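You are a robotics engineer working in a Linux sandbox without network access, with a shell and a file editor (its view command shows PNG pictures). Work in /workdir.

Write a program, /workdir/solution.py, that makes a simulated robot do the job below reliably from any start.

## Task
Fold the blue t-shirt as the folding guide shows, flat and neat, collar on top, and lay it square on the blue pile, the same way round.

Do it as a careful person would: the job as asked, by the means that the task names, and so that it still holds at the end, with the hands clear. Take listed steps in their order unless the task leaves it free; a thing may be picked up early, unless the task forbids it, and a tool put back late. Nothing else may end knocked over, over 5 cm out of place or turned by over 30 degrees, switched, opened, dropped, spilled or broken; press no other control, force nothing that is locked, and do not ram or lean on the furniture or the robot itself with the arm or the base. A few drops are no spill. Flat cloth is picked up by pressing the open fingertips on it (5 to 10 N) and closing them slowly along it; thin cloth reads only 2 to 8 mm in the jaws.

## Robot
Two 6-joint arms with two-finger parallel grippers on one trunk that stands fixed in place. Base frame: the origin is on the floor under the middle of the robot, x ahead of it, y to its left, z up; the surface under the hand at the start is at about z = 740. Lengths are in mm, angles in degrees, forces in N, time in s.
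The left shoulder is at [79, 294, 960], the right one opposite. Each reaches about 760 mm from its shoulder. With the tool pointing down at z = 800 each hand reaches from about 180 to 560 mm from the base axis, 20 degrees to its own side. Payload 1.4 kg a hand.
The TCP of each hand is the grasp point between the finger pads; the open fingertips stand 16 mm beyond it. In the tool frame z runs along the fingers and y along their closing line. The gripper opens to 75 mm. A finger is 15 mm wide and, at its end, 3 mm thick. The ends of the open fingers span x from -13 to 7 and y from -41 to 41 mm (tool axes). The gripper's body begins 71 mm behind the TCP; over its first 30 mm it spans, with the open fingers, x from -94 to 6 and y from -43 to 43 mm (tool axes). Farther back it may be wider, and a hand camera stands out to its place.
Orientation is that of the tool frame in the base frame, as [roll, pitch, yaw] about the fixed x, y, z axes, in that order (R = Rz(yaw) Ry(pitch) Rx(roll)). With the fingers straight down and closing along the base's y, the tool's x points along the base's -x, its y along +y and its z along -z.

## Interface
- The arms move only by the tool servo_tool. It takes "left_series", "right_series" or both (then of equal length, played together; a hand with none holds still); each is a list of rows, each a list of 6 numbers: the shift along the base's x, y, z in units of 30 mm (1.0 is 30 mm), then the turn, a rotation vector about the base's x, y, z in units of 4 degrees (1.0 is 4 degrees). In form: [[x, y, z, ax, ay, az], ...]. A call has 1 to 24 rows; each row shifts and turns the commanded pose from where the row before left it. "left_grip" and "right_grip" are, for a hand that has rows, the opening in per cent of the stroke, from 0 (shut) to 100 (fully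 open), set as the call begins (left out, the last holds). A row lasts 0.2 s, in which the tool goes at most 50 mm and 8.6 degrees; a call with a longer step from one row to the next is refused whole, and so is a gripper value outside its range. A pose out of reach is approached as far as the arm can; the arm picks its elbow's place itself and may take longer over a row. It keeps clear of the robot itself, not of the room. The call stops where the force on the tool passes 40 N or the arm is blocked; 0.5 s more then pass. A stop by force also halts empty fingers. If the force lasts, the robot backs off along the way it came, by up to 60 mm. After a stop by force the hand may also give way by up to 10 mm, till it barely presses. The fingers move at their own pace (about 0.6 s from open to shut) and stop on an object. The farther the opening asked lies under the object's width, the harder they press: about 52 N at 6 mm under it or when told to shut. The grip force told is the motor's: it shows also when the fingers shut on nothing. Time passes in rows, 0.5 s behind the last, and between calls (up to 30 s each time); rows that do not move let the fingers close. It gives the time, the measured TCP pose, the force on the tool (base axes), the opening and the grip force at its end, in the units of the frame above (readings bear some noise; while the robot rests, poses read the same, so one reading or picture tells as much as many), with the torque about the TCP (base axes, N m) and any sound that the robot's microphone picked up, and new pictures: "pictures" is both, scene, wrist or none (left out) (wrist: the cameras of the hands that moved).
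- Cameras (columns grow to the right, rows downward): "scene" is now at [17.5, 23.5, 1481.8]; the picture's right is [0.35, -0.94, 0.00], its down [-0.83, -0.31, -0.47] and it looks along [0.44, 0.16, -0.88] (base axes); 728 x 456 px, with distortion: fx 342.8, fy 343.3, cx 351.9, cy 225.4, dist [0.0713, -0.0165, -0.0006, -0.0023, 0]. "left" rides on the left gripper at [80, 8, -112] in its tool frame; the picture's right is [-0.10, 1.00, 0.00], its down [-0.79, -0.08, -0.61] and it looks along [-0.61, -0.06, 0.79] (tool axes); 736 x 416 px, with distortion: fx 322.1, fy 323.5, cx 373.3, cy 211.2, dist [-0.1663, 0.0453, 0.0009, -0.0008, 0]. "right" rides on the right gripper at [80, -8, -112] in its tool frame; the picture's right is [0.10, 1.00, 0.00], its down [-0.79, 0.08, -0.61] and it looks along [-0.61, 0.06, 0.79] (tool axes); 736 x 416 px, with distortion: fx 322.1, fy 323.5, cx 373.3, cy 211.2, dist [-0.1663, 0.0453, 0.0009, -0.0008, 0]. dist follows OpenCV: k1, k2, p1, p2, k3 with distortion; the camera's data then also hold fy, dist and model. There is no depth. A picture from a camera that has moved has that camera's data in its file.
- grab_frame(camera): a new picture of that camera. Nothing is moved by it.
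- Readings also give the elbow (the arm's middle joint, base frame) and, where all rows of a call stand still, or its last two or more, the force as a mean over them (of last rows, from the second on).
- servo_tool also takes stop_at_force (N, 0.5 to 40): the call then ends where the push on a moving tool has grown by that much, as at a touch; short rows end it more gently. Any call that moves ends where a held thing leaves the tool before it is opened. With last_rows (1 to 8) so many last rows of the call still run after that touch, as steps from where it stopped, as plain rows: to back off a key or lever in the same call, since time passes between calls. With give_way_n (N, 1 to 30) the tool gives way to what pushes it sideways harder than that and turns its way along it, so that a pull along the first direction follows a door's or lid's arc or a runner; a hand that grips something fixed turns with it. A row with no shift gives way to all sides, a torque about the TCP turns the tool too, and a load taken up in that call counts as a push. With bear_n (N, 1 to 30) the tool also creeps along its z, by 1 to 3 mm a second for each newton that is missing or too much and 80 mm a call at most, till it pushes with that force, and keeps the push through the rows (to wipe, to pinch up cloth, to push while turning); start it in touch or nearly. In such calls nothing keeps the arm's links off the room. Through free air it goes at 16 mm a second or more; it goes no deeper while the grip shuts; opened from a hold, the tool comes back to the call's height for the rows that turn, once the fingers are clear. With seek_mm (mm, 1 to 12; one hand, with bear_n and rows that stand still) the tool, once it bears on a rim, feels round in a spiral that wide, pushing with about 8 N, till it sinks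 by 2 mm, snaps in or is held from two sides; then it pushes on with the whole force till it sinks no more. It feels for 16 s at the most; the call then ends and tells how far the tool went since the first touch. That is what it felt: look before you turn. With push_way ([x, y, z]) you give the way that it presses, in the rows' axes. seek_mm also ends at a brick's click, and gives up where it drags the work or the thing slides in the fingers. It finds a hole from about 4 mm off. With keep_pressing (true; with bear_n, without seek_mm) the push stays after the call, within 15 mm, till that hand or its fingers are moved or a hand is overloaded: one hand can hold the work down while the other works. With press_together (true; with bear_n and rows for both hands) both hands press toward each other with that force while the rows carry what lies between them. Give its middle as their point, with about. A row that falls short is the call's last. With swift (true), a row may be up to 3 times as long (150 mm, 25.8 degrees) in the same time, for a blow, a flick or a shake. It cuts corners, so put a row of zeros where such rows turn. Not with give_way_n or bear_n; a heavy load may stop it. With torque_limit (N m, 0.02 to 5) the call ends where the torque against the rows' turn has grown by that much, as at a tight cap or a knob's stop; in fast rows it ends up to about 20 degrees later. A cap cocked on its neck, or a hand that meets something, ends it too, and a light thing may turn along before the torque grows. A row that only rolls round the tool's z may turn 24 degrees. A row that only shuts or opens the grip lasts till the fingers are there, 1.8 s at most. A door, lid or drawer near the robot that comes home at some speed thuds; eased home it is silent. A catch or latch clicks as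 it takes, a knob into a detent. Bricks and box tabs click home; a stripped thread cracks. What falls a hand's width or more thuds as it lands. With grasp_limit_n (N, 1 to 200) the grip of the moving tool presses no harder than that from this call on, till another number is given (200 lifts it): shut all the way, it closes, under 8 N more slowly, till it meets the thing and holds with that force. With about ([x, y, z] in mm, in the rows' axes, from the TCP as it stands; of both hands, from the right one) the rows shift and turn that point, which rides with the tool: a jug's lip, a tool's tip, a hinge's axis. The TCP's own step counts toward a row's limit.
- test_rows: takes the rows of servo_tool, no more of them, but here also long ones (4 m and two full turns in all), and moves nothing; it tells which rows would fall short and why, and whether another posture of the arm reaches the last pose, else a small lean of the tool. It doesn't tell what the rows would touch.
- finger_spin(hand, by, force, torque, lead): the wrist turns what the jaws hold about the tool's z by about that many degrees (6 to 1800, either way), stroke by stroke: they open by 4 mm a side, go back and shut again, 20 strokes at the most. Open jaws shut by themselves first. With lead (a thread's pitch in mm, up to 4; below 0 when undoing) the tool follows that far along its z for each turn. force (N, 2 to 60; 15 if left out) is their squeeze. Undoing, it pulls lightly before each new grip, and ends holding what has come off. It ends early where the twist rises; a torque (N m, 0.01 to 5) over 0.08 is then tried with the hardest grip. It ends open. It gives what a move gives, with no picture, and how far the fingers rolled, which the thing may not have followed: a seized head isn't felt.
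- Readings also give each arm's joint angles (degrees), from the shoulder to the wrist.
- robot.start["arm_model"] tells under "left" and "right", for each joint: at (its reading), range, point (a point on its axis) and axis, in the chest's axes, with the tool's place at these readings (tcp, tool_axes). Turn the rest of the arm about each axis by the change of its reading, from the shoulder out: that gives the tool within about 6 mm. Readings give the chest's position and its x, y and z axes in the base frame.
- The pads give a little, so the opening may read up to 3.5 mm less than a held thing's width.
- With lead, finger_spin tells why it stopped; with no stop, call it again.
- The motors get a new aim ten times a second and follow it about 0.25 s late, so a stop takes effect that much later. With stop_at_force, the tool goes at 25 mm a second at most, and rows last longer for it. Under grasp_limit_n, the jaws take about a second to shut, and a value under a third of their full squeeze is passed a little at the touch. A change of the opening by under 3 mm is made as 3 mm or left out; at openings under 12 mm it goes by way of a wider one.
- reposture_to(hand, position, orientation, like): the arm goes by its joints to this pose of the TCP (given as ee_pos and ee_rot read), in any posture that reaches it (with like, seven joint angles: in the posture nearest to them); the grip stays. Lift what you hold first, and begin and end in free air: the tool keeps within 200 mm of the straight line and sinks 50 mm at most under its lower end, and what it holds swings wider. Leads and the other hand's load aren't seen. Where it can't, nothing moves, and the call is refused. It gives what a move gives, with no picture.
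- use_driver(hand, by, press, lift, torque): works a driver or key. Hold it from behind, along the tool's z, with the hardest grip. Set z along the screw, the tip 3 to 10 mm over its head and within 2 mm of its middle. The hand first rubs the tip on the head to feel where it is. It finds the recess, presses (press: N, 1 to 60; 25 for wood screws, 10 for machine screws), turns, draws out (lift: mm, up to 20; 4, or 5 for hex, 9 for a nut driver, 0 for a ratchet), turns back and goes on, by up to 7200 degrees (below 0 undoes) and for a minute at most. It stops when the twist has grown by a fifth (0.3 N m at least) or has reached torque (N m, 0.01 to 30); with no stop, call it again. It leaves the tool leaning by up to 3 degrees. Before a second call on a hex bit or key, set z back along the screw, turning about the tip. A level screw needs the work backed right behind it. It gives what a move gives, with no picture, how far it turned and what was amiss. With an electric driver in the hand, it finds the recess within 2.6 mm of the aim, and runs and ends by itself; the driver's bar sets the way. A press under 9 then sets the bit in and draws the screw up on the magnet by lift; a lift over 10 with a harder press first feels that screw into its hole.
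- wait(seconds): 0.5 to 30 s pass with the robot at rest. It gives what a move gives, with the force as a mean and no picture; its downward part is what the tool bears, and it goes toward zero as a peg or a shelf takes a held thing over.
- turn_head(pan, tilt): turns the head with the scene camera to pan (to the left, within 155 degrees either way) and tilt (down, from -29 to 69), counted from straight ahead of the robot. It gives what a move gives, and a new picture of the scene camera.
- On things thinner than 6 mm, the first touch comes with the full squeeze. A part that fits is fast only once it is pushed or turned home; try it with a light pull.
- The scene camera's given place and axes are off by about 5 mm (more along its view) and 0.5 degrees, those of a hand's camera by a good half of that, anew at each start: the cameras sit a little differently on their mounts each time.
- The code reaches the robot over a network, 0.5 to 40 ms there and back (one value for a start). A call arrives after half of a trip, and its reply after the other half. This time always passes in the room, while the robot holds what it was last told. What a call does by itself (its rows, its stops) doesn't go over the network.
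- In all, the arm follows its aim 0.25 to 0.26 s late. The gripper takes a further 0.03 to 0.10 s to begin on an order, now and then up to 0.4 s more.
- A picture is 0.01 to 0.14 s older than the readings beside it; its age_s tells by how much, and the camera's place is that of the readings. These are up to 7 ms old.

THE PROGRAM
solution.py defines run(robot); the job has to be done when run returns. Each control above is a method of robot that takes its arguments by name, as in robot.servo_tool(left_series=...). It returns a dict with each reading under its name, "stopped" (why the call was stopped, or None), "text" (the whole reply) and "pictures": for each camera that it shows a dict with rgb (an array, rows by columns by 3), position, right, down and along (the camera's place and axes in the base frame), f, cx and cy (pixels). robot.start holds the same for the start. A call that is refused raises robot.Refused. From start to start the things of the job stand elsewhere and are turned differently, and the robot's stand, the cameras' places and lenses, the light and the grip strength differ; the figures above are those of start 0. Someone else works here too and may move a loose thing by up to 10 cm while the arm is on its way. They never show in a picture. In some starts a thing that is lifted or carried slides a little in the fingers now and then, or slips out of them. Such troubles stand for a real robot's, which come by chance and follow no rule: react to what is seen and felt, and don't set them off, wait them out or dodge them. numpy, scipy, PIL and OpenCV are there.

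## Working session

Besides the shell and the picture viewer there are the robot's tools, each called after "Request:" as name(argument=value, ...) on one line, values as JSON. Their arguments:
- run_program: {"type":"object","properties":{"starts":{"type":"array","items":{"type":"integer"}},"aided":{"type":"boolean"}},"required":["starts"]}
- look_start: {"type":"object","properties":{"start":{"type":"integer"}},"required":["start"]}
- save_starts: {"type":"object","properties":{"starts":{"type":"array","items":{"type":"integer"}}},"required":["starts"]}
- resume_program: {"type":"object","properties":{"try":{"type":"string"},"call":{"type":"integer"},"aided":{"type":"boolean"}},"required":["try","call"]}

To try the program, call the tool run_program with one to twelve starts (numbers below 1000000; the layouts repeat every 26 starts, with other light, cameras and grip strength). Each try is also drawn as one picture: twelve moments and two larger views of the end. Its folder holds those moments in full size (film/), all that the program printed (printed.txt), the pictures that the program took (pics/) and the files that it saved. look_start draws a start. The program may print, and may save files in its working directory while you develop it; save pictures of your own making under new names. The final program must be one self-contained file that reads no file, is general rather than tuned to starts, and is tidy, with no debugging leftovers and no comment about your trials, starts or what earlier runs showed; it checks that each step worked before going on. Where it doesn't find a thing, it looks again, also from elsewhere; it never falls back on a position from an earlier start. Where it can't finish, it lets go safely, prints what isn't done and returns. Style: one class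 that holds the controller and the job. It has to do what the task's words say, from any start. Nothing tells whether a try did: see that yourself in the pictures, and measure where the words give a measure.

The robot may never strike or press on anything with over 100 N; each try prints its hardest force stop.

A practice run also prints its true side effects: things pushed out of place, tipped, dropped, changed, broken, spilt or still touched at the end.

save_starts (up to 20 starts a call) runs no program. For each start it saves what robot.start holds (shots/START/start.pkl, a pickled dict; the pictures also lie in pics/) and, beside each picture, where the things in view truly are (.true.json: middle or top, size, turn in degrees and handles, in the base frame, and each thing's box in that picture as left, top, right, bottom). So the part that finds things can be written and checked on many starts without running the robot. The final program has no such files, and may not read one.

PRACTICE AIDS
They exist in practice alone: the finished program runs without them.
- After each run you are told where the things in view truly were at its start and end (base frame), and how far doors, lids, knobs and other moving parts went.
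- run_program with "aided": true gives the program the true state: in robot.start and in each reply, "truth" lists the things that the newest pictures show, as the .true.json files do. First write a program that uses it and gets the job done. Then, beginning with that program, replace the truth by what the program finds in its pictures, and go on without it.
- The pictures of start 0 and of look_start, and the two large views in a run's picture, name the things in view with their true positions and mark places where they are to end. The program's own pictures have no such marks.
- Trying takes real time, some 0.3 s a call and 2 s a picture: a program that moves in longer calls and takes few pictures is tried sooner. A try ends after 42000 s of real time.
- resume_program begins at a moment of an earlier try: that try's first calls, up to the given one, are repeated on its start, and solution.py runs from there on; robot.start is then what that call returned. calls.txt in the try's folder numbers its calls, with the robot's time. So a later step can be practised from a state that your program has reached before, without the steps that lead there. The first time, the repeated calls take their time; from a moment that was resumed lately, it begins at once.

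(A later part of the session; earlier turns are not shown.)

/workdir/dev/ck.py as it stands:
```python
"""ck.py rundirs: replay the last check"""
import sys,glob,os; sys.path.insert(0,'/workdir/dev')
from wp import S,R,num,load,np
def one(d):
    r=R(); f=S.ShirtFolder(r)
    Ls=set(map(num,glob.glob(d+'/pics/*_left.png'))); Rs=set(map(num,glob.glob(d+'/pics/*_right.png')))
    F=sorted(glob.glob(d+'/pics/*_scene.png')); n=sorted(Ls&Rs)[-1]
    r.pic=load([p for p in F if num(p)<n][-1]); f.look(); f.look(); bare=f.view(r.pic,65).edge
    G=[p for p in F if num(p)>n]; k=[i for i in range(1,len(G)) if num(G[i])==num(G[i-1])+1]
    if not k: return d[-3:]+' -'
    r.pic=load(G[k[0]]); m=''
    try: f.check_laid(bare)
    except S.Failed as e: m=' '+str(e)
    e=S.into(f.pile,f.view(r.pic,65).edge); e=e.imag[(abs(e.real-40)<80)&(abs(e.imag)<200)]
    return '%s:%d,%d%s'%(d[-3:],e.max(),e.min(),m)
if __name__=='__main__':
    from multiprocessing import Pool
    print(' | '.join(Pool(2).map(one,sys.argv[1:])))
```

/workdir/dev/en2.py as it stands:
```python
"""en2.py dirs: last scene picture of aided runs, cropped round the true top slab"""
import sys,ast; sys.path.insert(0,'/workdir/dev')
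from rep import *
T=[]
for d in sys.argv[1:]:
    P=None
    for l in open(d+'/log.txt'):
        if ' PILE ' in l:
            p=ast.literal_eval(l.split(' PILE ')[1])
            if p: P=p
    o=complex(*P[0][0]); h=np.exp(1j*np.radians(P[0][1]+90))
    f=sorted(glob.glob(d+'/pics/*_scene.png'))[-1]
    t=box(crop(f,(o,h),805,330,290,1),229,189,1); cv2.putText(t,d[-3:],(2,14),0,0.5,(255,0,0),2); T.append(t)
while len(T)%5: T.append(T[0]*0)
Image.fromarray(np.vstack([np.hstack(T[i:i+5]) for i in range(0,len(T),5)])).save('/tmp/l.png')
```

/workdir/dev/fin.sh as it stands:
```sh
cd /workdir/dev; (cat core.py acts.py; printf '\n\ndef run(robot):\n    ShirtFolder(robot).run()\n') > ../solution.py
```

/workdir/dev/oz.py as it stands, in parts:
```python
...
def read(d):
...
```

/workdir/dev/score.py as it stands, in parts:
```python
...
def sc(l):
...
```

Request:
run_program(starts=[900,978,974,898,892,960,914,966,923,961,963,862], aided=true)

```text
start 900: the program ran to its end; ended at 191 s after 153 calls; force stops 0; side effects: family pile was pushed out of place; picture: runs/116_start900/film.png
truly, at the start (base frame, mm): blue t-shirt middle [464.0, 58.0, 742.0], its own corners (two of the hem, then the upper outer ends) [[225.0, -100.0, 742.0], [238.0, 233.0, 742.0], [588.0, 305.0, 743.0], [568.0, -199.0, 743.0]], the middle of its top edge [666.0, 50.0, 742.0], 100% lying open; folded blue t-shirt middle [330.0, -466.0, 792.0], turned -81.0 degrees; folded blue t-shirt middle [336.0, -467.0, 771.0], turned -80.0 degrees; folded blue t-shirt middle [341.0, -461.0, 750.0], turned -83.0 degrees
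truly, at the end (base frame, mm): blue t-shirt middle [289.0, -183.0, 817.0], its own corners (two of the hem, then the upper outer ends) [[378.0, -156.0, 809.0], [367.0, -228.0, 812.0], [350.0, -139.0, 824.0], [307.0, -226.0, 820.0]], the middle of its top edge [408.0, -177.0, 804.0], 27% lying open; folded blue t-shirt middle [308.0, -186.0, 792.0], turned -94.0 degrees; folded blue t-shirt middle [311.0, -194.0, 771.0], turned -93.0 degrees

start 978: the program ran to its end; ended at 199 s after 151 calls; force stops 0; side effects: family pile was pushed out of place; picture: runs/116_start978/film.png
truly, at the start (base frame, mm): blue t-shirt middle [464.0, 58.0, 742.0], its own corners (two of the hem, then the upper outer ends) [[225.0, -100.0, 742.0], [238.0, 233.0, 742.0], [588.0, 305.0, 743.0], [568.0, -199.0, 743.0]], the middle of its top edge [666.0, 50.0, 742.0], 100% lying open; folded blue t-shirt middle [330.0, -466.0, 792.0], turned -81.0 degrees; folded blue t-shirt middle [336.0, -467.0, 771.0], turned -80.0 degrees; folded blue t-shirt middle [341.0, -461.0, 750.0], turned -83.0 degrees
truly, at the end (base frame, mm): blue t-shirt middle [274.0, -187.0, 815.0], its own corners (two of the hem, then the upper outer ends) [[340.0, -171.0, 809.0], [351.0, -241.0, 807.0], [348.0, -150.0, 816.0], [320.0, -235.0, 813.0]], the middle of its top edge [398.0, -178.0, 804.0], 29% lying open; folded blue t-shirt middle [297.0, -188.0, 792.0], turned -93.0 degrees; folded blue t-shirt middle [301.0, -194.0, 771.0], turned -92.0 degrees

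start 974: the program ran to its end; ended at 222 s after 161 calls; force stops 0; side effects: family pile was pushed out of place; picture: runs/116_start974/film.png
truly, at the start (base frame, mm): blue t-shirt middle [435.0, 61.0, 742.0], its own corners (two of the hem, then the upper outer ends) [[248.0, -154.0, 742.0], [171.0, 170.0, 742.0], [487.0, 332.0, 744.0], [605.0, -157.0, 743.0]], the middle of its top edge [632.0, 108.0, 742.0], 100% lying open; folded blue t-shirt middle [418.0, -345.0, 792.0], turned -93.0 degrees; folded blue t-shirt middle [421.0, -354.0, 771.0], turned -92.0 degrees; folded blue t-shirt middle [427.0, -350.0, 750.0], turned -95.0 degrees
truly, at the end (base frame, mm): blue t-shirt middle [384.0, -194.0, 815.0], its own corners (two of the hem, then the upper outer ends) [[473.0, -139.0, 810.0], [485.0, -223.0, 807.0], [407.0, -125.0, 822.0], [419.0, -232.0, 811.0]], the middle of its top edge [496.0, -179.0, 804.0], 28% lying open

start 898: the program ran to its end; ended at 281 s after 208 calls; force stops 0; side effects: family pile was pushed out of place; picture: runs/116_start898/film.png
truly, at the start (base frame, mm): blue t-shirt middle [412.0, 140.0, 742.0], its own corners (two of the hem, then the upper outer ends) [[175.0, -19.0, 742.0], [186.0, 314.0, 742.0], [535.0, 388.0, 743.0], [519.0, -116.0, 743.0]], the middle of its top edge [615.0, 134.0, 742.0], 100% lying open; folded blue t-shirt middle [417.0, -363.0, 792.0], turned -76.0 degrees; folded blue t-shirt middle [424.0, -363.0, 771.0], turned -75.0 degrees; folded blue t-shirt middle [428.0, -356.0, 750.0], turned -78.0 degrees; folding guide middle [754.0, 229.0, 873.0], turned -78.0 degrees
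truly, at the end (base frame, mm): blue t-shirt middle [360.0, -202.0, 819.0], its own corners (two of the hem, then the upper outer ends) [[425.0, -174.0, 809.0], [441.0, -246.0, 814.0], [420.0, -149.0, 825.0], [385.0, -264.0, 810.0]], the middle of its top edge [480.0, -197.0, 804.0], 27% lying open; folded blue t-shirt middle [377.0, -203.0, 792.0], turned -91.0 degrees; folded blue t-shirt middle [381.0, -212.0, 771.0], turned -90.0 degrees

start 892: the program ran to its end; ended at 222 s after 161 calls; force stops 0; side effects: family pile was pushed out of place; picture: runs/116_start892/film.png
truly, at the start (base frame, mm): blue t-shirt middle [425.0, 12.0, 742.0], its own corners (two of the hem, then the upper outer ends) [[172.0, -121.0, 742.0], [219.0, 209.0, 742.0], [573.0, 245.0, 743.0], [503.0, -254.0, 743.0]], the middle of its top edge [625.0, -17.0, 742.0], 100% lying open; folded blue t-shirt middle [400.0, -483.0, 792.0], turned -119.0 degrees; folded blue t-shirt middle [398.0, -487.0, 771.0], turned -118.0 degrees; folded blue t-shirt middle [405.0, -483.0, 750.0], turned -120.0 degrees
truly, at the end (base frame, mm): blue t-shirt middle [398.0, -171.0, 817.0], its own corners (two of the hem, then the upper outer ends) [[487.0, -147.0, 807.0], [477.0, -207.0, 806.0], [438.0, -114.0, 818.0], [434.0, -239.0, 823.0]], the middle of its top edge [524.0, -169.0, 804.0], 27% lying open

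start 960: the program ran to its end; ended at 245 s after 175 calls; force stops 0; side effects: family pile was pushed out of place; picture: runs/116_start960/film.png
truly, at the start (base frame, mm): blue t-shirt middle [454.0, -22.0, 742.0], its own corners (two of the hem, then the upper outer ends) [[218.0, -183.0, 742.0], [227.0, 150.0, 742.0], [573.0, 227.0, 742.0], [563.0, -277.0, 743.0]], the middle of its top edge [657.0, -27.0, 742.0], 100% lying open; folded blue t-shirt middle [338.0, -425.0, 792.0], turned -98.0 degrees; folded blue t-shirt middle [340.0, -433.0, 771.0], turned -97.0 degrees; folded blue t-shirt middle [346.0, -430.0, 750.0], turned -100.0 degrees
truly, at the end (base frame, mm): blue t-shirt middle [333.0, -206.0, 816.0], its own corners (two of the hem, then the upper outer ends) [[433.0, -185.0, 809.0], [409.0, -277.0, 812.0], [391.0, -174.0, 816.0], [376.0, -255.0, 825.0]], the middle of its top edge [450.0, -211.0, 804.0], 29% lying open; folded blue t-shirt middle [343.0, -201.0, 792.0], turned -99.0 degrees; folded blue t-shirt middle [346.0, -209.0, 771.0], turned -98.0 degrees

start 914: the program ran to its end; ended at 211 s after 166 calls; force stops 0; side effects: family pile was pushed out of place; picture: runs/116_start914/film.png
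truly, at the start (base frame, mm): blue t-shirt middle [510.0, 69.0, 742.0], its own corners (two of the hem, then the upper outer ends) [[289.0, -112.0, 742.0], [268.0, 220.0, 742.0], [608.0, 328.0, 743.0], [639.0, -176.0, 743.0]], the middle of its top edge [712.0, 81.0, 742.0], 100% lying open; folded blue t-shirt middle [449.0, -331.0, 792.0], turned -65.0 degrees; folded blue t-shirt middle [455.0, -340.0, 771.0], turned -64.0 degrees; folded blue t-shirt middle [458.0, -331.0, 750.0], turned -67.0 degrees
truly, at the end (base frame, mm): blue t-shirt middle [383.0, -196.0, 816.0], its own corners (two of the hem, then the upper outer ends) [[452.0, -137.0, 812.0], [471.0, -254.0, 808.0], [420.0, -182.0, 811.0], [438.0, -232.0, 817.0]], the middle of its top edge [504.0, -199.0, 804.0], 29% lying open

start 966: the program ran to its end; ended at 225 s after 175 calls; force stops 0; side effects: family pile was pushed out of place; picture: runs/116_start966/film.png
truly, at the start (base frame, mm): blue t-shirt middle [510.0, 69.0, 742.0], its own corners (two of the hem, then the upper outer ends) [[289.0, -112.0, 742.0], [268.0, 220.0, 742.0], [608.0, 328.0, 743.0], [639.0, -176.0, 743.0]], the middle of its top edge [712.0, 81.0, 742.0], 100% lying open; folded blue t-shirt middle [449.0, -331.0, 792.0], turned -65.0 degrees; folded blue t-shirt middle [455.0, -340.0, 771.0], turned -64.0 degrees; folded blue t-shirt middle [458.0, -331.0, 750.0], turned -67.0 degrees
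truly, at the end (base frame, mm): blue t-shirt middle [400.0, -205.0, 817.0], its own corners (two of the hem, then the upper outer ends) [[486.0, -168.0, 811.0], [498.0, -257.0, 805.0], [414.0, -173.0, 816.0], [457.0, -242.0, 821.0]], the middle of its top edge [514.0, -213.0, 804.0], 28% lying open

start 923: the program ran to its end; ended at 202 s after 161 calls; force stops 0; side effects: family pile was pushed out of place; picture: runs/116_start923/film.png
truly, at the start (base frame, mm): blue t-shirt middle [482.0, -13.0, 742.0], its own corners (two of the hem, then the upper outer ends) [[258.0, -190.0, 742.0], [242.0, 143.0, 742.0], [584.0, 245.0, 743.0], [608.0, -259.0, 743.0]], the middle of its top edge [684.0, -3.0, 742.0], 100% lying open; folded blue t-shirt middle [482.0, -486.0, 792.0], turned -83.0 degrees; folded blue t-shirt middle [489.0, -487.0, 771.0], turned -82.0 degrees; folded blue t-shirt middle [494.0, -481.0, 750.0], turned -85.0 degrees
truly, at the end (base frame, mm): blue t-shirt middle [421.0, -228.0, 816.0], its own corners (two of the hem, then the upper outer ends) [[502.0, -153.0, 807.0], [485.0, -242.0, 810.0], [466.0, -195.0, 820.0], [479.0, -282.0, 814.0]], the middle of its top edge [540.0, -200.0, 804.0], 29% lying open

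start 961: the program ran to its end; ended at 216 s after 170 calls; force stops 0; side effects: family pile was pushed out of place; picture: runs/116_start961/film.png
truly, at the start (base frame, mm): blue t-shirt middle [440.0, 33.0, 742.0], its own corners (two of the hem, then the upper outer ends) [[222.0, -151.0, 742.0], [196.0, 181.0, 742.0], [535.0, 294.0, 743.0], [574.0, -210.0, 743.0]], the middle of its top edge [642.0, 49.0, 742.0], 100% lying open; folded blue t-shirt middle [317.0, -274.0, 792.0], turned -85.0 degrees; folded blue t-shirt middle [324.0, -278.0, 771.0], turned -84.0 degrees; folded blue t-shirt middle [328.0, -273.0, 750.0], turned -87.0 degrees
truly, at the end (base frame, mm): blue t-shirt middle [291.0, -197.0, 817.0], its own corners (two of the hem, then the upper outer ends) [[376.0, -148.0, 807.0], [367.0, -247.0, 807.0], [322.0, -137.0, 824.0], [354.0, -230.0, 813.0]], the middle of its top edge [414.0, -193.0, 804.0], 29% lying open

start 963: the program ran to its end; ended at 216 s after 164 calls; force stops 0; side effects: none; picture: runs/116_start963/film.png
truly, at the start (base frame, mm): blue t-shirt middle [520.0, 118.0, 742.0], its own corners (two of the hem, then the upper outer ends) [[339.0, -103.0, 742.0], [253.0, 218.0, 742.0], [565.0, 391.0, 743.0], [696.0, -96.0, 743.0]], the middle of its top edge [715.0, 170.0, 742.0], 100% lying open; folded blue t-shirt middle [438.0, -241.0, 792.0], turned -85.0 degrees; folded blue t-shirt middle [444.0, -244.0, 771.0], turned -84.0 degrees; folded blue t-shirt middle [450.0, -240.0, 750.0], turned -87.0 degrees
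truly, at the end (base frame, mm): blue t-shirt middle [416.0, -195.0, 817.0], its own corners (two of the hem, then the upper outer ends) [[495.0, -159.0, 807.0], [494.0, -217.0, 806.0], [450.0, -152.0, 828.0], [429.0, -203.0, 807.0]], the middle of its top edge [536.0, -179.0, 804.0], 28% lying open

start 862: the program ran to its end; ended at 206 s after 164 calls; force stops 0; side effects: family pile was pushed out of place; picture: runs/116_start862/film.png
truly, at the start (base frame, mm): blue t-shirt middle [510.0, 69.0, 742.0], its own corners (two of the hem, then the upper outer ends) [[289.0, -112.0, 742.0], [268.0, 220.0, 742.0], [608.0, 328.0, 743.0], [639.0, -176.0, 743.0]], the middle of its top edge [712.0, 81.0, 742.0], 100% lying open; folded blue t-shirt middle [449.0, -331.0, 792.0], turned -65.0 degrees; folded blue t-shirt middle [455.0, -340.0, 771.0], turned -64.0 degrees; folded blue t-shirt middle [458.0, -331.0, 750.0], turned -67.0 degrees
truly, at the end (base frame, mm): blue t-shirt middle [391.0, -197.0, 815.0], its own corners (two of the hem, then the upper outer ends) [[489.0, -145.0, 807.0], [486.0, -233.0, 807.0], [408.0, -146.0, 816.0], [427.0, -249.0, 824.0]], the middle of its top edge [503.0, -188.0, 804.0], 27% lying open
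```

```bash
cd /workdir/dev; sh fin.sh; for d in ../runs/116_*; do python3 score.py -a $d | grep -v unseen | tail -1; echo "     " $(grep MISS $d/log.txt | sed 's/.*MISS//' | tr -s ' ' | tr -d '.') $(cat $d/printed.txt) $(sed -n '/STAGE lay_on_pile/,$p' $d/log.txt | grep "   !" | cut -c1-150); done; python3 en2.py ../runs/116_*
```

```text
116_start862 158 198x183 y  -2 rot   0 far  -3 near -25 L  -4 R   0 neck   0 worst 26 top 851
      [ 8 -15 -11] [ 6 -14 -4] [ 3 -12 -2] [ 0 -8 0] [-2 -7 1] [-2 -7 1] [-2 -7 1] [-1 -7 0]
116_start892 156 210x173 y   0 rot  -1 far  -2 near  -8 L  -4 R  -6 neck   4 worst 14 top 845
      [7 8 5] [8 3 1] [ 2 0 -1] [-2 0 -1] [-2 2 -1]
116_start898 208 224x164 y  -1 rot   0 far  -2 near   0 L  -5 R  -4 neck   8 worst 20 top 840
      [6 9 2] [7 8 1] [6 1 1] [-2 -1 1] [-0 -2 0]
116_start900 153 218x174 y   0 rot   2 far  -6 near  -4 L   3 R  -4 neck  11 worst 11 top 841
      [ 6 16 9] [ 3 14 6] [-6 7 2] [-6 7 1]
116_start914 161 211x193 y   0 rot  -1 far   0 near -18 L   3 R   8 neck   0 worst 18 top 845
      [ 8 -7 4] [ 4 -7 0] [ 5 -3 -1] [ 8 -1 -1] [ 8 -1 -2] [ 2 -1 -1] [ 2 -2 -2]
116_start923 156 208x192 y  -4 rot   0 far  -5 near  -8 L   2 R   8 neck  11 worst 16 top 842
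      [ 13 -14 0] [ 11 -13 -1] [ 1 -9 1] [-1 -7 2] [-3 -5 2] [-2 -7 3]
116_start960 175 220x181 y  -6 rot   2 far   1 near  -4 L   2 R   5 neck   7 worst  7 top 837
      [ 7 4 -3] [ 5 4 -1] [6 1 1] [ 4 -1 0] [ 2 -1 -1] [ 2 -1 -1]
116_start961 165 203x185 y   1 rot   3 far  -2 near -12 L   8 R   0 neck -13 worst 21 top 852
      [ 8 -16 -5] [ 8 -13 -2] [13 -4 -1] [2 2 2] [2 2 2] ! left hand out of reach, approached as far as the arm can: row 1 (row 1: the arm would meet the robot's body; short by 9.0 mm and 0.0 degrees)
116_start963 159 204x190 y   0 rot   0 far  -3 near -13 L   1 R   0 neck  -4 worst 20 top 850
      [7 1 2] [10 -0 1] [ 1 -1 2] [-1 -1 2] [-1 -1 2]
116_start966 170 192x192 y  -5 rot   2 far  -1 near -31 L   2 R   7 neck -10 worst 32 top 848
      [ 4 -11 -14] [ 5 -10 -2] [ 4 -6 1] [-2 -3 4] [-1 -5 3]
116_start974 156 206x181 y  -1 rot   2 far  -3 near -13 L   1 R  -1 neck  -5 worst 18 top 841
      [ 11 -18 6] [ 7 -15 -1] [ 0 -5 1] [ 1 -5 1]
116_start978 151 220x178 y   1 rot   1 far  -5 near  -1 L  10 R   0 neck  10 worst 10 top 845
      [13 14 4] [ 6 14 10] [-5 6 3] [-6 5 3]
```

View /tmp/l.png

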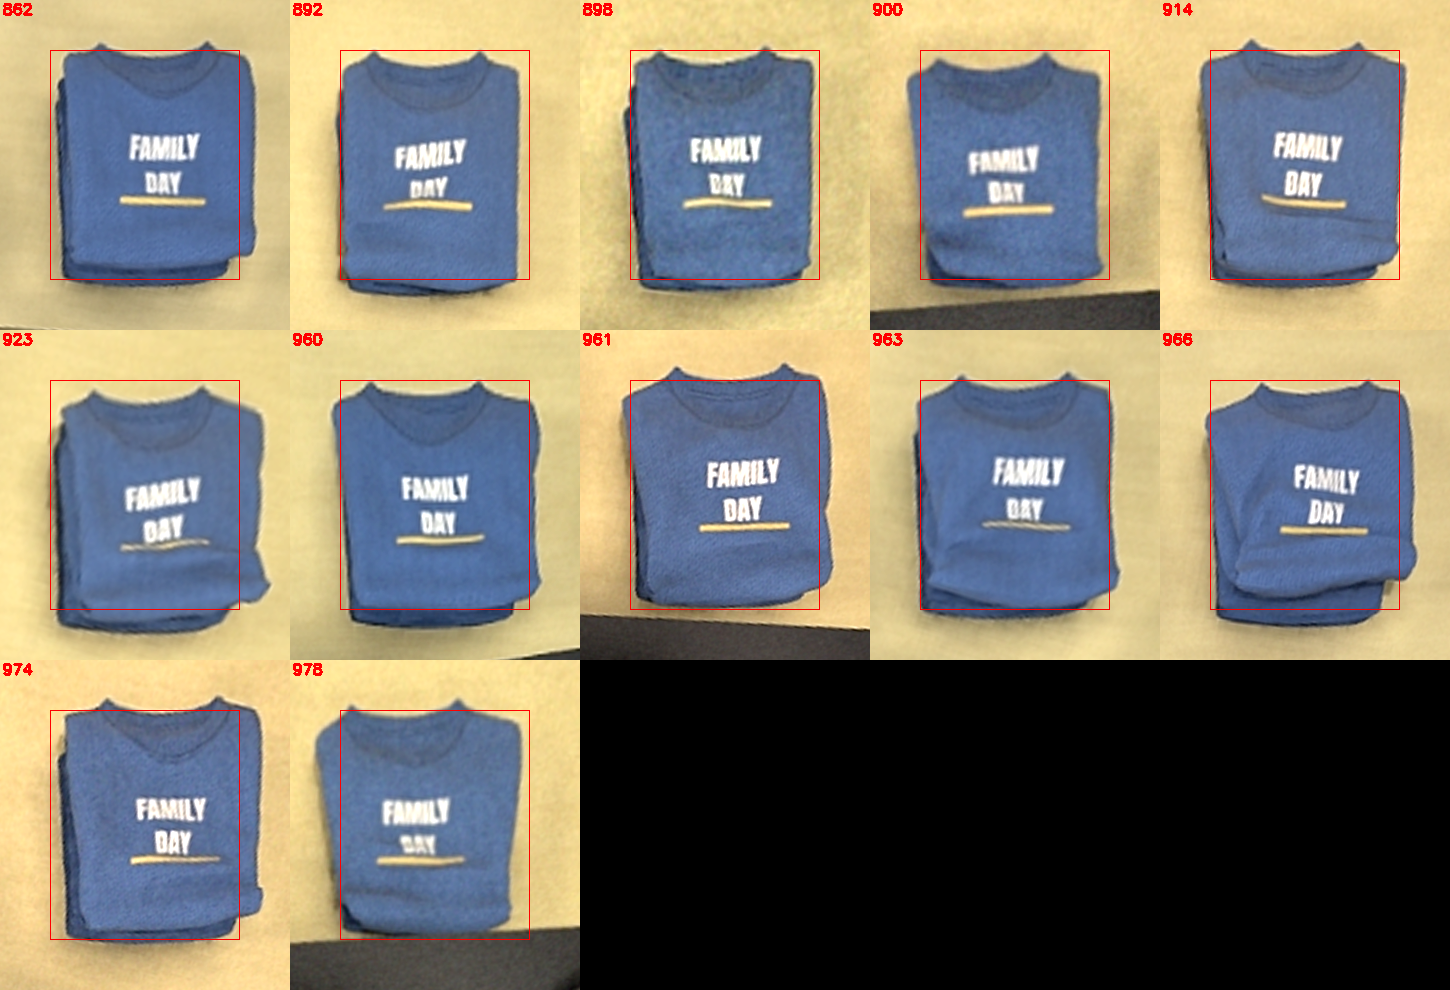

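```bash
cd /workdir/dev; cat > sc2.py <<'EOF'
"""sc2.py dirs: the true outline after the release against the top slab as last listed"""
import sys,ast
from score import sc
for d in sys.argv[1:]:
    T=open(d+'/log.txt').read()
    if 'STAGE lay_on_pile' not in T: print(d[-12:],'not laid'); continue
    L=[l for l in T.split('STAGE lay_on_pile')[1].split('STAGE')[0].split('\n') if ' look ' in l]
    P=[l.split(' PILE ')[1] for l in L if len(ast.literal_eval(l.split(' PILE ')[1]))==3][-1]
    pk=[l for l in T.split('\n') if l.startswith('packet')][-1]
    w=[l.split(' w ')[1].split()[0] for l in T.split('STAGE lay_on_pile')[1].split('\n') if ' take_end ' in l][-2:]
    print(d[-12:],sc(L[-1].split(' PILE ')[0]+' PILE '+P),pk.split()[-1],*w)
EOF
python3 sc2.py ../runs/116_*; echo; python3 sc2.py ../runs/115_*; sed -n '/STAGE lay_on_pile/,$p' ../runs/116_start966/log.txt | grep -v "locate\| look \|touch" | cut -c1-150 | tail -34
```

```text
116_start862 217x175 y  -5 rot   0 far  -2 near  -6 L  -8 R   0 neck   0 worst  9 top 836 (216+179j) 5.4 6.6
116_start892 228x170 y   0 rot   0 far  -1 near   1 L  -9 R  -7 neck   4 worst 14 top 839 (230+173j) 6.3 6.3
116_start898 224x164 y  -1 rot   0 far  -2 near   0 L  -5 R  -4 neck   8 worst 20 top 840 (229+165j) 6.5 5.8
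116_start900 218x174 y   0 rot   2 far  -6 near  -4 L   3 R  -4 neck  11 worst 11 top 841 (220+176j) 5.9 5.2
116_start914 224x182 y  -4 rot  -1 far   0 near  -2 L   0 R  12 neck   0 worst 12 top 842 (224+180j) 4.0 5.0
116_start923 219x184 y -10 rot   2 far  -3 near   3 L   0 R  11 neck  10 worst 11 top 843 (224+176j) 3.9 5.5
116_start960 220x181 y  -6 rot   2 far   1 near  -4 L   2 R   5 neck   7 worst  7 top 837 (219+176j) 5.8 5.1
116_start961 224x175 y   0 rot   4 far  -2 near   4 L   8 R  -6 neck -14 worst 14 top 845 (225+188j) 4.8 5.9
116_start963 215x184 y   0 rot   0 far  -3 near  -2 L   1 R   0 neck  -4 worst  9 top 841 (227+184j) 6.8 5.6
116_start966 207x182 y  -7 rot   3 far   0 near -15 L   0 R   4 neck -14 worst 17 top 841 (216+180j) 5.8 5.2
116_start974 218x175 y  -4 rot   3 far  -4 near   0 L   1 R  -1 neck  -6 worst  9 top 835 (221+175j) 4.0 6.1
116_start978 220x178 y   1 rot   1 far  -5 near  -1 L  10 R   0 neck  10 worst 10 top 845 (225+177j) 5.2 5.0

115_start900 224x169 y   1 rot   2 far  -3 near   0 L   9 R  -2 neck   6 worst 15 top 844 (224+170j) 5.6 5.2
115_start914 212x187 y -10 rot   4 far   0 near -10 L   7 R  13 neck -15 worst 15 top 848 (225+172j) 3.8 6.0
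115_start923 221x179 y  -6 rot   0 far  -5 near   0 L  -4 R  10 neck   2 worst 10 top 845 (225+182j) 3.5 5.5
115_start960 214x190 y  -1 rot   1 far  -6 near  -7 L   8 R   7 neck   3 worst 10 top 841 (216+184j) 6.1 5.8
115_start961 212x184 y  -9 rot   1 far   8 near -18 L  -7 R   7 neck -14 worst 18 top 843 (229+183j) 4.9 4.9
115_start963 228x188 y -10 rot   1 far   1 near   3 L   2 R  17 neck -16 worst 17 top 844 (230+199j) 4.8 6.0
115_start966 222x173 y  -7 rot   5 far   5 near  -3 L  -3 R   4 neck  -8 worst 11 top 839 (228+176j) 4.9 5.8
115_start971 221x182 y   1 rot  -1 far  -3 near   4 L   0 R   2 neck  -4 worst  4 top 839 (222+179j) 5.9 6.3
115_start974 215x185 y  -1 rot   2 far  -6 near  -5 L  10 R   4 neck  -5 worst 10 top 839 (222+175j) 3.6 5.1
115_start978 221x181 y  -6 rot   0 far  -2 near   8 L   0 R  11 neck  10 worst 11 top 840 (222+177j) 5.2 4.2
145 pinch l t 191.6 [444.  182.9 783.3] off [-1.   3.  -0.1] F [-4.5, -0.2, 0.5] cop - w 43.9  
145 pinch r t 191.6 [400.8  37.6 787.2] off [ 0.6 -0.3  3.7] F [-0.4, -0.4, 0.8] cop - w 44.1  
146 pinch l t 192.4 [445.1 179.9 771.1] off [-0.4  1.5 -0.4] F [-3.4, 0.5, 0.1] cop - w 43.9  
146 pinch r t 192.4 [401.7  37.3 769.4] off [ 1.8 -0.7  1.7] F [-0.2, -0.6, 1.5] cop - w 44.1  
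155 pinch l t 199.5 [444.2 178.4 764.5] off [-1.3  0.   1. ] F [1.1, -0.3, 0.8] cop - w 43.9  
155 pinch r t 199.5 [400.6  39.1 761.3] off [0.7 1.1 1.7] F [-1.8, -1.8, 1.4] cop - w 44.1  
159 pinch.press l t 203.1 [425.6 182.4 754.3] off [ 0.5 -2.4  1.8] F [3.6, -1.1, 7.3] cop -11 w 6.3  
159 pinch.press r t 203.1 [386.2  53.7 758.6] off [6.7 9.3 6.3] F [0.0, -3.1, 10.1] cop 3 w 5.9  
160 take_end l t 204.1 [416.3 186.8 786.7] off [-4.1  0.5 -1.2] F [2.0, -0.6, -1.8] cop - w 5.8  
160 take_end r t 204.1 [376.4  46.7 783. ] off [ 0.2  0.7 -4.9] F [3.8, 1.8, -0.1] cop - w 5.2  
161 lay_on_pile.carry l t 206.9 [ 379.9  200.8 1064.2] off [-3.3 -0.8 -2.7] F [1.0, -0.3, 0.4] cop - w 5.8  
161 lay_on_pile.carry r t 206.9 [ 350.    46.4 1064.3] off [-1.2  1.  -3.3] F [-1.6, -2.1, -3.7] cop - w 5.2  
162 carry_taut.carry l t 210.3 [ 539.6 -108.7 1060.4] off [-5.6 -3.7 -0.5] F [-5.8, 2.8, -1.8] cop - w 5.6  
162 carry_taut.carry r t 210.3 [ 541.8 -264.3 1060.8] off [-3.9  4.7 -5.1] F [4.0, 0.1, 1.8] cop - w 5.2  
163 carry_taut.carry l t 213.5 [ 340.3 -126.   841.2] off [  1.  -11.2   4.5] F [2.1, -5.1, 0.8] cop - w 5.8  
163 carry_taut.carry r t 213.5 [ 338.9 -268.5  834.1] off [-0.5  5.  -2.7] F [3.4, 2.7, -0.1] cop - w 5.2  
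pile 407,-196 0deg MISS [  4. -11. -14.]
165 draw_straight l t 214.9 [ 325.8 -132.7  841.6] off [  3.4 -10.9   4.9] F [2.6, -4.4, 0.8] cop - w 5.8  
165 draw_straight r t 214.9 [ 338.5 -275.   832.8] off [-1.9  5.5 -4. ] F [-1.1, 2.9, 0.5] cop - w 5.2  
pile 407,-196 0deg MISS [  5. -10.  -2.]
167 draw_straight l t 216.2 [ 315.8 -133.9  841.5] off [  4.6 -12.1   4.8] F [2.0, -5.5, -0.5] cop - w 5.8  
167 draw_straight r t 216.2 [ 337.1 -275.3  833. ] off [ 0.3  5.2 -3.8] F [2.1, 3.5, -0.6] cop - w 5.2  
pile 407,-196 0deg MISS [ 4. -6.  1.]
169 draw_straight l t 217.4 [ 307.1 -133.8  841.7] off [  4.3 -12.    5. ] F [2.6, -4.3, 0.7] cop - w 5.8  
169 draw_straight r t 217.4 [ 333.4 -274.3  833.1] off [ 0.3  6.2 -3.7] F [2.3, 1.4, 0.3] cop - w 5.2  
pile 407,-196 0deg MISS [-2. -3.  4.]
171 lay_on_pile.stay l t 218.9 [ 303.  -124.6  836.3] off [ 0.2 -2.8 -0.4] F [0.2, -2.6, -0.7] cop - w 31.7  
171 lay_on_pile.stay r t 218.9 [ 333.5 -278.9  832.2] off [ 0.4  1.6 -4.6] F [-1.0, -0.7, 0.2] cop - w 32.2  
172 lay_on_pile l t 219.7 [ 292.  -123.5  848.4] off [-0.8 -1.7 -2.3] F [1.0, -3.4, -1.1] cop - w 31.7  
172 lay_on_pile r t 219.7 [ 324.2 -280.8  845.3] off [ 1.1 -0.3 -5.5] F [0.7, 0.7, -0.8] cop - w 32.2  
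173 park l t 224.1 [258.4 471.7 949.1] off [-1.6  1.7 -0.9] F [1.7, 1.8, 0.0] cop - w 31.7  
173 park r t 224.1 [ 202.2 -600.2  946. ] off [ 2.2 -0.2 -4. ] F [-1.3, 2.5, -1.8] cop - w 32.2  
pile 407,-196 0deg MISS [-1. -5.  3.]
pile 429,-216 -0deg True
```

```bash
cd /workdir/dev; sh fin.sh; awk 'length>120' ../solution.py; grep -n "truth\|pickle\|open(\|class " ../solution.py; python3 -m pyflakes ../solution.py 2>&1 | head; python3 -c "import ast;ast.parse(open('/workdir/solution.py').read())"; md5sum ../solution.py
```

```text
41:class Failed(Exception):
103:class ShirtFolder:
python3.13: No module named pyflakes
621547670ae6f38befc1472999d967bd  ../solution.py
```

Request:
run_program(starts=[993,994,995,996,997,998,999,1000,1001,1002,1003,1004])

```text
start 993: the program ran to its end; ended at 230 s after 172 calls; force stops 0; side effects: none; picture: runs/117_start993/film.png
truly, at the start (base frame, mm): blue t-shirt middle [442.0, -58.0, 742.0], its own corners (two of the hem, then the upper outer ends) [[219.0, -236.0, 742.0], [202.0, 96.0, 742.0], [543.0, 199.0, 743.0], [567.0, -301.0, 756.0]], the middle of its top edge [644.0, -48.0, 742.0], 100% lying open; folded blue t-shirt middle [490.0, -410.0, 792.0], turned -68.0 degrees; folded blue t-shirt middle [496.0, -417.0, 771.0], turned -67.0 degrees; folded blue t-shirt middle [499.0, -407.0, 750.0], turned -70.0 degrees
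truly, at the end (base frame, mm): blue t-shirt middle [467.0, -426.0, 817.0], its own corners (two of the hem, then the upper outer ends) [[535.0, -375.0, 807.0], [523.0, -424.0, 808.0], [495.0, -359.0, 826.0], [522.0, -446.0, 814.0]], the middle of its top edge [588.0, -392.0, 804.0], 29% lying open; folded blue t-shirt middle [492.0, -411.0, 792.0], turned -74.0 degrees; folded blue t-shirt middle [498.0, -413.0, 771.0], turned -72.0 degrees; folded blue t-shirt middle [501.0, -411.0, 750.0], turned -72.0 degrees

start 994: the program ran to its end; ended at 229 s after 172 calls; force stops 0; side effects: none; picture: runs/117_start994/film.png
truly, at the start (base frame, mm): blue t-shirt middle [492.0, -24.0, 742.0], its own corners (two of the hem, then the upper outer ends) [[278.0, -213.0, 742.0], [245.0, 119.0, 742.0], [582.0, 238.0, 743.0], [631.0, -264.0, 743.0]], the middle of its top edge [694.0, -4.0, 742.0], 100% lying open; folded blue t-shirt middle [490.0, -494.0, 792.0], turned -93.0 degrees
truly, at the end (base frame, mm): blue t-shirt middle [452.0, -481.0, 815.0], its own corners (two of the hem, then the upper outer ends) [[556.0, -450.0, 807.0], [516.0, -540.0, 809.0], [498.0, -440.0, 818.0], [467.0, -527.0, 817.0]], the middle of its top edge [570.0, -506.0, 804.0], 29% lying open; folded blue t-shirt middle [470.0, -485.0, 792.0], turned -102.0 degrees; folded blue t-shirt middle [473.0, -497.0, 771.0], turned -101.0 degrees; folded blue t-shirt middle [476.0, -497.0, 750.0], turned -100.0 degrees

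start 995: the program ran to its end; ended at 230 s after 174 calls; force stops 0; side effects: none; picture: runs/117_start995/film.png
truly, at the start (base frame, mm): blue t-shirt middle [429.0, 80.0, 742.0], its own corners (two of the hem, then the upper outer ends) [[204.0, -97.0, 742.0], [190.0, 236.0, 742.0], [532.0, 337.0, 743.0], [554.0, -168.0, 743.0]], the middle of its top edge [631.0, 88.0, 742.0], 100% lying open; folded blue t-shirt middle [376.0, -356.0, 792.0], turned -104.0 degrees; folded blue t-shirt middle [377.0, -366.0, 771.0], turned -103.0 degrees; folded blue t-shirt middle [384.0, -359.0, 750.0], turned -105.0 degrees
truly, at the end (base frame, mm): blue t-shirt middle [364.0, -346.0, 816.0], its own corners (two of the hem, then the upper outer ends) [[453.0, -316.0, 807.0], [437.0, -411.0, 809.0], [426.0, -325.0, 819.0], [410.0, -394.0, 820.0]], the middle of its top edge [479.0, -383.0, 804.0], 30% lying open; folded blue t-shirt middle [378.0, -352.0, 792.0], turned -107.0 degrees; folded blue t-shirt middle [379.0, -360.0, 771.0], turned -105.0 degrees; folded blue t-shirt middle [385.0, -359.0, 750.0], turned -105.0 degrees

start 996: the program ran to its end; ended at 236 s after 179 calls; force stops 0; side effects: none; picture: runs/117_start996/film.png
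truly, at the start (base frame, mm): blue t-shirt middle [425.0, 12.0, 742.0], its own corners (two of the hem, then the upper outer ends) [[172.0, -121.0, 742.0], [219.0, 209.0, 742.0], [573.0, 245.0, 743.0], [503.0, -254.0, 743.0]], the middle of its top edge [625.0, -17.0, 742.0], 100% lying open; folded blue t-shirt middle [400.0, -483.0, 792.0], turned -119.0 degrees; folded blue t-shirt middle [398.0, -487.0, 771.0], turned -118.0 degrees; folded blue t-shirt middle [405.0, -483.0, 750.0], turned -120.0 degrees
truly, at the end (base frame, mm): blue t-shirt middle [391.0, -468.0, 816.0], its own corners (two of the hem, then the upper outer ends) [[467.0, -507.0, 809.0], [422.0, -564.0, 809.0], [465.0, -475.0, 824.0], [398.0, -518.0, 818.0]], the middle of its top edge [481.0, -545.0, 804.0], 29% lying open; folded blue t-shirt middle [403.0, -479.0, 792.0], turned -128.0 degrees; folded blue t-shirt middle [401.0, -482.0, 771.0], turned -127.0 degrees; folded blue t-shirt middle [406.0, -483.0, 750.0], turned -126.0 degrees

start 997: the program ran to its end; ended at 272 s after 193 calls; force stops 0; side effects: none; picture: runs/117_start997/film.png
truly, at the start (base frame, mm): blue t-shirt middle [496.0, -63.0, 742.0], its own corners (two of the hem, then the upper outer ends) [[271.0, -238.0, 742.0], [258.0, 94.0, 742.0], [600.0, 194.0, 743.0], [621.0, -310.0, 743.0]], the middle of its top edge [698.0, -55.0, 742.0], 100% lying open; folded blue t-shirt middle [330.0, -359.0, 792.0], turned -99.0 degrees; folded blue t-shirt middle [332.0, -368.0, 771.0], turned -98.0 degrees; folded blue t-shirt middle [338.0, -365.0, 750.0], turned -100.0 degrees
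truly, at the end (base frame, mm): blue t-shirt middle [319.0, -353.0, 817.0], its own corners (two of the hem, then the upper outer ends) [[436.0, -314.0, 807.0], [368.0, -431.0, 806.0], [353.0, -328.0, 821.0], [355.0, -396.0, 811.0]], the middle of its top edge [435.0, -376.0, 804.0], 29% lying open; folded blue t-shirt middle [333.0, -359.0, 792.0], turned -97.0 degrees; folded blue t-shirt middle [337.0, -366.0, 771.0], turned -96.0 degrees; folded blue t-shirt middle [343.0, -363.0, 750.0], turned -95.0 degrees

start 998: the program ran to its end; ended at 255 s after 182 calls; force stops 0; side effects: none; picture: runs/117_start998/film.png
truly, at the start (base frame, mm): blue t-shirt middle [424.0, 65.0, 742.0], its own corners (two of the hem, then the upper outer ends) [[218.0, -132.0, 742.0], [172.0, 198.0, 742.0], [503.0, 331.0, 743.0], [571.0, -168.0, 743.0]], the middle of its top edge [625.0, 93.0, 742.0], 100% lying open; folded blue t-shirt middle [292.0, -367.0, 792.0], turned -91.0 degrees; folded blue t-shirt middle [296.0, -374.0, 771.0], turned -89.0 degrees; folded blue t-shirt middle [301.0, -370.0, 750.0], turned -92.0 degrees
truly, at the end (base frame, mm): blue t-shirt middle [291.0, -366.0, 816.0], its own corners (two of the hem, then the upper outer ends) [[379.0, -340.0, 807.0], [368.0, -387.0, 814.0], [322.0, -333.0, 818.0], [327.0, -425.0, 823.0]], the middle of its top edge [406.0, -383.0, 804.0], 28% lying open; folded blue t-shirt middle [311.0, -369.0, 792.0], turned -97.0 degrees; folded blue t-shirt middle [314.0, -381.0, 771.0], turned -96.0 degrees; folded blue t-shirt middle [318.0, -379.0, 750.0], turned -95.0 degrees

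start 999: the program ran to its end; ended at 214 s after 168 calls; force stops 0; side effects: none; picture: runs/117_start999/film.png
truly, at the start (base frame, mm): blue t-shirt middle [480.0, 39.0, 742.0], its own corners (two of the hem, then the upper outer ends) [[244.0, -123.0, 742.0], [252.0, 210.0, 742.0], [600.0, 289.0, 743.0], [589.0, -216.0, 743.0]], the middle of its top edge [682.0, 34.0, 742.0], 100% lying open; folded blue t-shirt middle [410.0, -320.0, 792.0], turned -84.0 degrees; folded blue t-shirt middle [416.0, -321.0, 771.0], turned -83.0 degrees; folded blue t-shirt middle [421.0, -316.0, 750.0], turned -85.0 degrees
truly, at the end (base frame, mm): blue t-shirt middle [383.0, -314.0, 814.0], its own corners (two of the hem, then the upper outer ends) [[457.0, -258.0, 807.0], [468.0, -347.0, 810.0], [443.0, -271.0, 819.0], [425.0, -372.0, 814.0]], the middle of its top edge [506.0, -312.0, 804.0], 29% lying open; folded blue t-shirt middle [406.0, -315.0, 792.0], turned -87.0 degrees; folded blue t-shirt middle [413.0, -317.0, 771.0], turned -86.0 degrees; folded blue t-shirt middle [419.0, -315.0, 750.0], turned -85.0 degrees

start 1000: the program ran to its end; ended at 255 s after 204 calls; force stops 0; side effects: none; picture: runs/117_start1000/film.png
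truly, at the start (base frame, mm): blue t-shirt middle [435.0, 61.0, 742.0], its own corners (two of the hem, then the upper outer ends) [[248.0, -154.0, 742.0], [171.0, 170.0, 742.0], [487.0, 332.0, 744.0], [605.0, -158.0, 743.0]], the middle of its top edge [632.0, 108.0, 742.0], 100% lying open; folded blue t-shirt middle [418.0, -345.0, 792.0], turned -93.0 degrees; folded blue t-shirt middle [421.0, -354.0, 771.0], turned -92.0 degrees; folded blue t-shirt middle [426.0, -350.0, 750.0], turned -95.0 degrees
truly, at the end (base frame, mm): blue t-shirt middle [401.0, -341.0, 817.0], its own corners (two of the hem, then the upper outer ends) [[499.0, -318.0, 807.0], [487.0, -371.0, 811.0], [428.0, -278.0, 825.0], [412.0, -379.0, 812.0]], the middle of its top edge [519.0, -332.0, 804.0], 26% lying open; folded blue t-shirt middle [419.0, -337.0, 792.0], turned -90.0 degrees; folded blue t-shirt middle [425.0, -343.0, 771.0], turned -89.0 degrees; folded blue t-shirt middle [428.0, -343.0, 750.0], turned -90.0 degrees

start 1001: the program ran to its end; ended at 250 s after 196 calls; force stops 0; side effects: none; picture: runs/117_start1001/film.png
truly, at the start (base frame, mm): blue t-shirt middle [482.0, -13.0, 742.0], its own corners (two of the hem, then the upper outer ends) [[258.0, -190.0, 742.0], [242.0, 143.0, 742.0], [584.0, 245.0, 743.0], [608.0, -259.0, 743.0]], the middle of its top edge [684.0, -3.0, 742.0], 100% lying open; folded blue t-shirt middle [482.0, -486.0, 792.0], turned -83.0 degrees; folded blue t-shirt middle [489.0, -487.0, 771.0], turned -82.0 degrees; folded blue t-shirt middle [494.0, -481.0, 750.0], turned -85.0 degrees
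truly, at the end (base frame, mm): blue t-shirt middle [464.0, -494.0, 813.0], its own corners (two of the hem, then the upper outer ends) [[539.0, -418.0, 807.0], [557.0, -514.0, 808.0], [491.0, -450.0, 819.0], [522.0, -532.0, 817.0]], the middle of its top edge [588.0, -504.0, 804.0], 31% lying open; folded blue t-shirt middle [485.0, -475.0, 792.0], turned -84.0 degrees; folded blue t-shirt middle [492.0, -474.0, 771.0], turned -83.0 degrees; folded blue t-shirt middle [503.0, -473.0, 750.0], turned -81.0 degrees
The job is not finished: the shirt did not come to lie square on the pile

start 1002: the program ran to its end; ended at 290 s after 218 calls; force stops 0; side effects: none; picture: runs/117_start1002/film.png
truly, at the start (base frame, mm): blue t-shirt middle [412.0, 140.0, 742.0], its own corners (two of the hem, then the upper outer ends) [[175.0, -19.0, 742.0], [186.0, 314.0, 742.0], [535.0, 388.0, 743.0], [519.0, -116.0, 743.0]], the middle of its top edge [615.0, 133.0, 742.0], 100% lying open; folded blue t-shirt middle [417.0, -363.0, 792.0], turned -76.0 degrees; folding guide middle [754.0, 229.0, 873.0], turned -78.0 degrees; folded blue t-shirt middle [424.0, -363.0, 771.0], turned -75.0 degrees; folded blue t-shirt middle [428.0, -356.0, 750.0], turned -78.0 degrees
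truly, at the end (base frame, mm): blue t-shirt middle [384.0, -352.0, 816.0], its own corners (two of the hem, then the upper outer ends) [[437.0, -325.0, 807.0], [451.0, -418.0, 807.0], [461.0, -323.0, 813.0], [398.0, -407.0, 818.0]], the middle of its top edge [517.0, -334.0, 804.0], 29% lying open; folded blue t-shirt middle [413.0, -354.0, 792.0], turned -83.0 degrees; folded blue t-shirt middle [420.0, -356.0, 771.0], turned -82.0 degrees; folded blue t-shirt middle [426.0, -352.0, 750.0], turned -80.0 degrees

start 1003: the program ran to its end; ended at 237 s after 181 calls; force stops 0; side effects: none; picture: runs/117_start1003/film.png
truly, at the start (base frame, mm): blue t-shirt middle [448.0, 32.0, 742.0], its own corners (two of the hem, then the upper outer ends) [[259.0, -182.0, 742.0], [184.0, 142.0, 742.0], [502.0, 304.0, 743.0], [616.0, -188.0, 743.0]], the middle of its top edge [645.0, 78.0, 742.0], 100% lying open; folded blue t-shirt middle [306.0, -451.0, 792.0], turned -93.0 degrees; folded blue t-shirt middle [309.0, -460.0, 771.0], turned -92.0 degrees; folded blue t-shirt middle [314.0, -456.0, 750.0], turned -94.0 degrees
truly, at the end (base frame, mm): blue t-shirt middle [293.0, -449.0, 817.0], its own corners (two of the hem, then the upper outer ends) [[378.0, -416.0, 807.0], [362.0, -495.0, 809.0], [314.0, -435.0, 812.0], [326.0, -496.0, 826.0]], the middle of its top edge [417.0, -466.0, 804.0], 29% lying open; folded blue t-shirt middle [313.0, -453.0, 792.0], turned -95.0 degrees; folded blue t-shirt middle [316.0, -462.0, 771.0], turned -94.0 degrees; folded blue t-shirt middle [321.0, -461.0, 750.0], turned -94.0 degrees

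start 1004: the program ran to its end; ended at 270 s after 203 calls; force stops 0; side effects: none; picture: runs/117_start1004/film.png
truly, at the start (base frame, mm): blue t-shirt middle [464.0, 58.0, 742.0], its own corners (two of the hem, then the upper outer ends) [[225.0, -100.0, 742.0], [238.0, 233.0, 742.0], [588.0, 305.0, 743.0], [568.0, -199.0, 743.0]], the middle of its top edge [666.0, 50.0, 742.0], 100% lying open; folded blue t-shirt middle [330.0, -466.0, 792.0], turned -81.0 degrees; folded blue t-shirt middle [336.0, -467.0, 771.0], turned -80.0 degrees; folded blue t-shirt middle [341.0, -461.0, 750.0], turned -83.0 degrees
truly, at the end (base frame, mm): blue t-shirt middle [306.0, -463.0, 817.0], its own corners (two of the hem, then the upper outer ends) [[399.0, -415.0, 808.0], [404.0, -500.0, 806.0], [324.0, -387.0, 822.0], [329.0, -503.0, 824.0]], the middle of its top edge [424.0, -451.0, 804.0], 26% lying open; folded blue t-shirt middle [324.0, -459.0, 792.0], turned -86.0 degrees; folded blue t-shirt middle [331.0, -460.0, 771.0], turned -85.0 degrees; folded blue t-shirt middle [336.0, -456.0, 750.0], turned -83.0 degrees
```

```bash
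cd /workdir/dev; cat ends.py; cat > tm.py <<'EOF'
"""tm.py: lines 'start slab(x,y,yaw) middle neck corner*4' -> in the slab's frame"""
import sys,numpy as np
for l in sys.stdin:
    w=l.split(); x,y,a=map(float,w[1].split(',')); h=np.exp(1j*np.radians(a+90))
    P=[(complex(*map(float,p.split(',')))-complex(x,y))/h for p in w[2:]]
    print(w[0],*['%s %d,%d'%(n,p.real,p.imag) for n,p in zip(('mid','neck','hem','hem'),P)],'axis %d'%np.angle(P[1]-P[0],deg=True))
EOF
cat > /tmp/117.txt <<'EOF'
993 492,-411,-74 467,-426 588,-392 535,-375 523,-424
994 470,-485,-102 452,-481 570,-506 556,-450 516,-540
995 378,-352,-107 364,-346 479,-383 453,-316 437,-411
996 403,-479,-128 391,-468 481,-545 467,-507 422,-564
997 333,-359,-97 319,-353 435,-376 436,-314 368,-431
998 311,-369,-97 291,-366 406,-383 379,-340 368,-387
999 406,-315,-87 383,-314 506,-312 457,-258 468,-347
1000 419,-337,-90 401,-341 519,-332 499,-318 487,-371
1001 485,-475,-84 464,-494 588,-504 539,-418 557,-514
1002 413,-354,-83 384,-352 517,-334 437,-325 451,-418
1003 313,-453,-95 293,-449 417,-466 378,-416 362,-495
1004 324,-459,-86 306,-463 424,-451 399,-415 404,-500
EOF
python3 tm.py < /tmp/117.txt; python3 ends.py 117 $(awk '{print $1":"$2}' /tmp/117.txt); python3 ck.py ../runs/117_*; python3 ly.py ../runs/117_*
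```

```text
"""ends.py run 'start:x,y,yaw' ...: top views of the end against the top slab"""
import sys; sys.path.insert(0,'/workdir/dev')
from rep import *
T=[]
for a in sys.argv[2:]:
    st,p=a.split(':'); x,y,w=map(float,p.split(',')); d=f'/workdir/runs/{sys.argv[1]}_start{st}'
    f=sorted(glob.glob(d+'/pics/*_scene.png'))[-1]
    t=box(crop(f,(complex(x,y),np.exp(1j*np.radians(w+90))),815,300,260,0.8),225,185,0.8); cv2.putText(t,st,(2,14),0,0.5,(255,0,0),2); T.append(t)
while len(T)%4: T.append(T[0]*0)
Image.fromarray(np.vstack([np.hstack(T[i:i+4]) for i in range(0,len(T),4)])).save('/tmp/l.png')
993 mid -28,-7 neck 97,-8 hem 51,22 hem 26,-21 axis 0
994 mid -18,0 neck 102,0 hem 76,52 hem 56,-44 axis 0
995 mid -15,1 neck 105,0 hem 61,56 hem 73,-39 axis 0
996 mid -16,1 neck 102,-3 hem 67,17 hem 67,-55 axis -2
997 mid -14,4 neck 103,-4 hem 96,57 hem 43,-67 axis -4
998 mid -20,0 neck 95,-2 hem 63,37 hem 58,-10 axis -1
999 mid -22,2 neck 100,-2 hem 53,54 hem 60,-35 axis -2
1000 mid -18,-4 neck 100,5 hem 80,19 hem 68,-34 axis 4
1001 mid -22,-16 neck 99,-39 hem 59,51 hem 67,-46 axis -10
1002 mid -28,5 neck 105,7 hem 27,25 hem 29,-68 axis 0
1003 mid -20,2 neck 104,-3 hem 61,42 hem 52,-37 axis -2
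1004 mid -18,-2 neck 100,1 hem 77,38 hem 76,-46 axis 1
000:97,-93 | 001:97,-119 the shirt did not come to lie square on the pile | 002:97,-97 | 003:97,-100 | 004:98,-91 | 993:99,-105 | 994:99,-101 | 995:102,-101 | 996:98,-99 | 997:103,-103 | 998:96,-98 | 999:108,-99
17_/001 433  12 sl  8 neck  6, -4 |  15,-15,-10 | end  -2,-13, -9 w 201 R -118 up -36
17_/003 325  -1 sl 10 neck -4, -2 |   6,-10, -3 | end  -1, -3,  0 w 191 R -94 up -7
117/998 322  -1 sl  5 neck  0, -1 |  11,-13, -2 | end  -5, -3,  3 w 190 R -97 up -8
17_/000 394   8 sl -3 neck  5,  0 |   5, -4,  0 | end  -5,  0,  1 w 180 R -93 up 0
117/994 446   9 sl  0 neck -3, -4 |   6, -7,  0 | end  -2, -4,  0 w 193 R -95 up -6
117/996 415   1 sl  0 neck  7,  1 |   3,  1,  0 | end  -3, -1, -3 w 196 R -81 up -6
117/997 322   3 sl -2 neck  0, -4 |   9,  5,  1 | end   1,  1, -2 w 201 R -86 up 3
117/993 429  10 sl  1 neck  0,  0 |  11, -4,  2 | end  -2,-11,  3 w 197 R -106 up -21
117/995 383   3 sl  5 neck  2,  0 |   4, -3,  2 | end   1,  0,  0 w 200 R -92 up -9
17_/002 372  -1 sl  2 neck  4,  0 |   4,  9,  6 | end   0,  2,  0 w 167 R -81 up 6
17_/004 304  -3 sl -8 neck 11,  0 |   8, 11,  7 | end  -4,  2,  2 w 179 R -92 up -13
117/999 399   1 sl  1 neck -6,  0 |   8, 12,  7 | end  -3, -4, -2 w 190 R -86 up -6
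```

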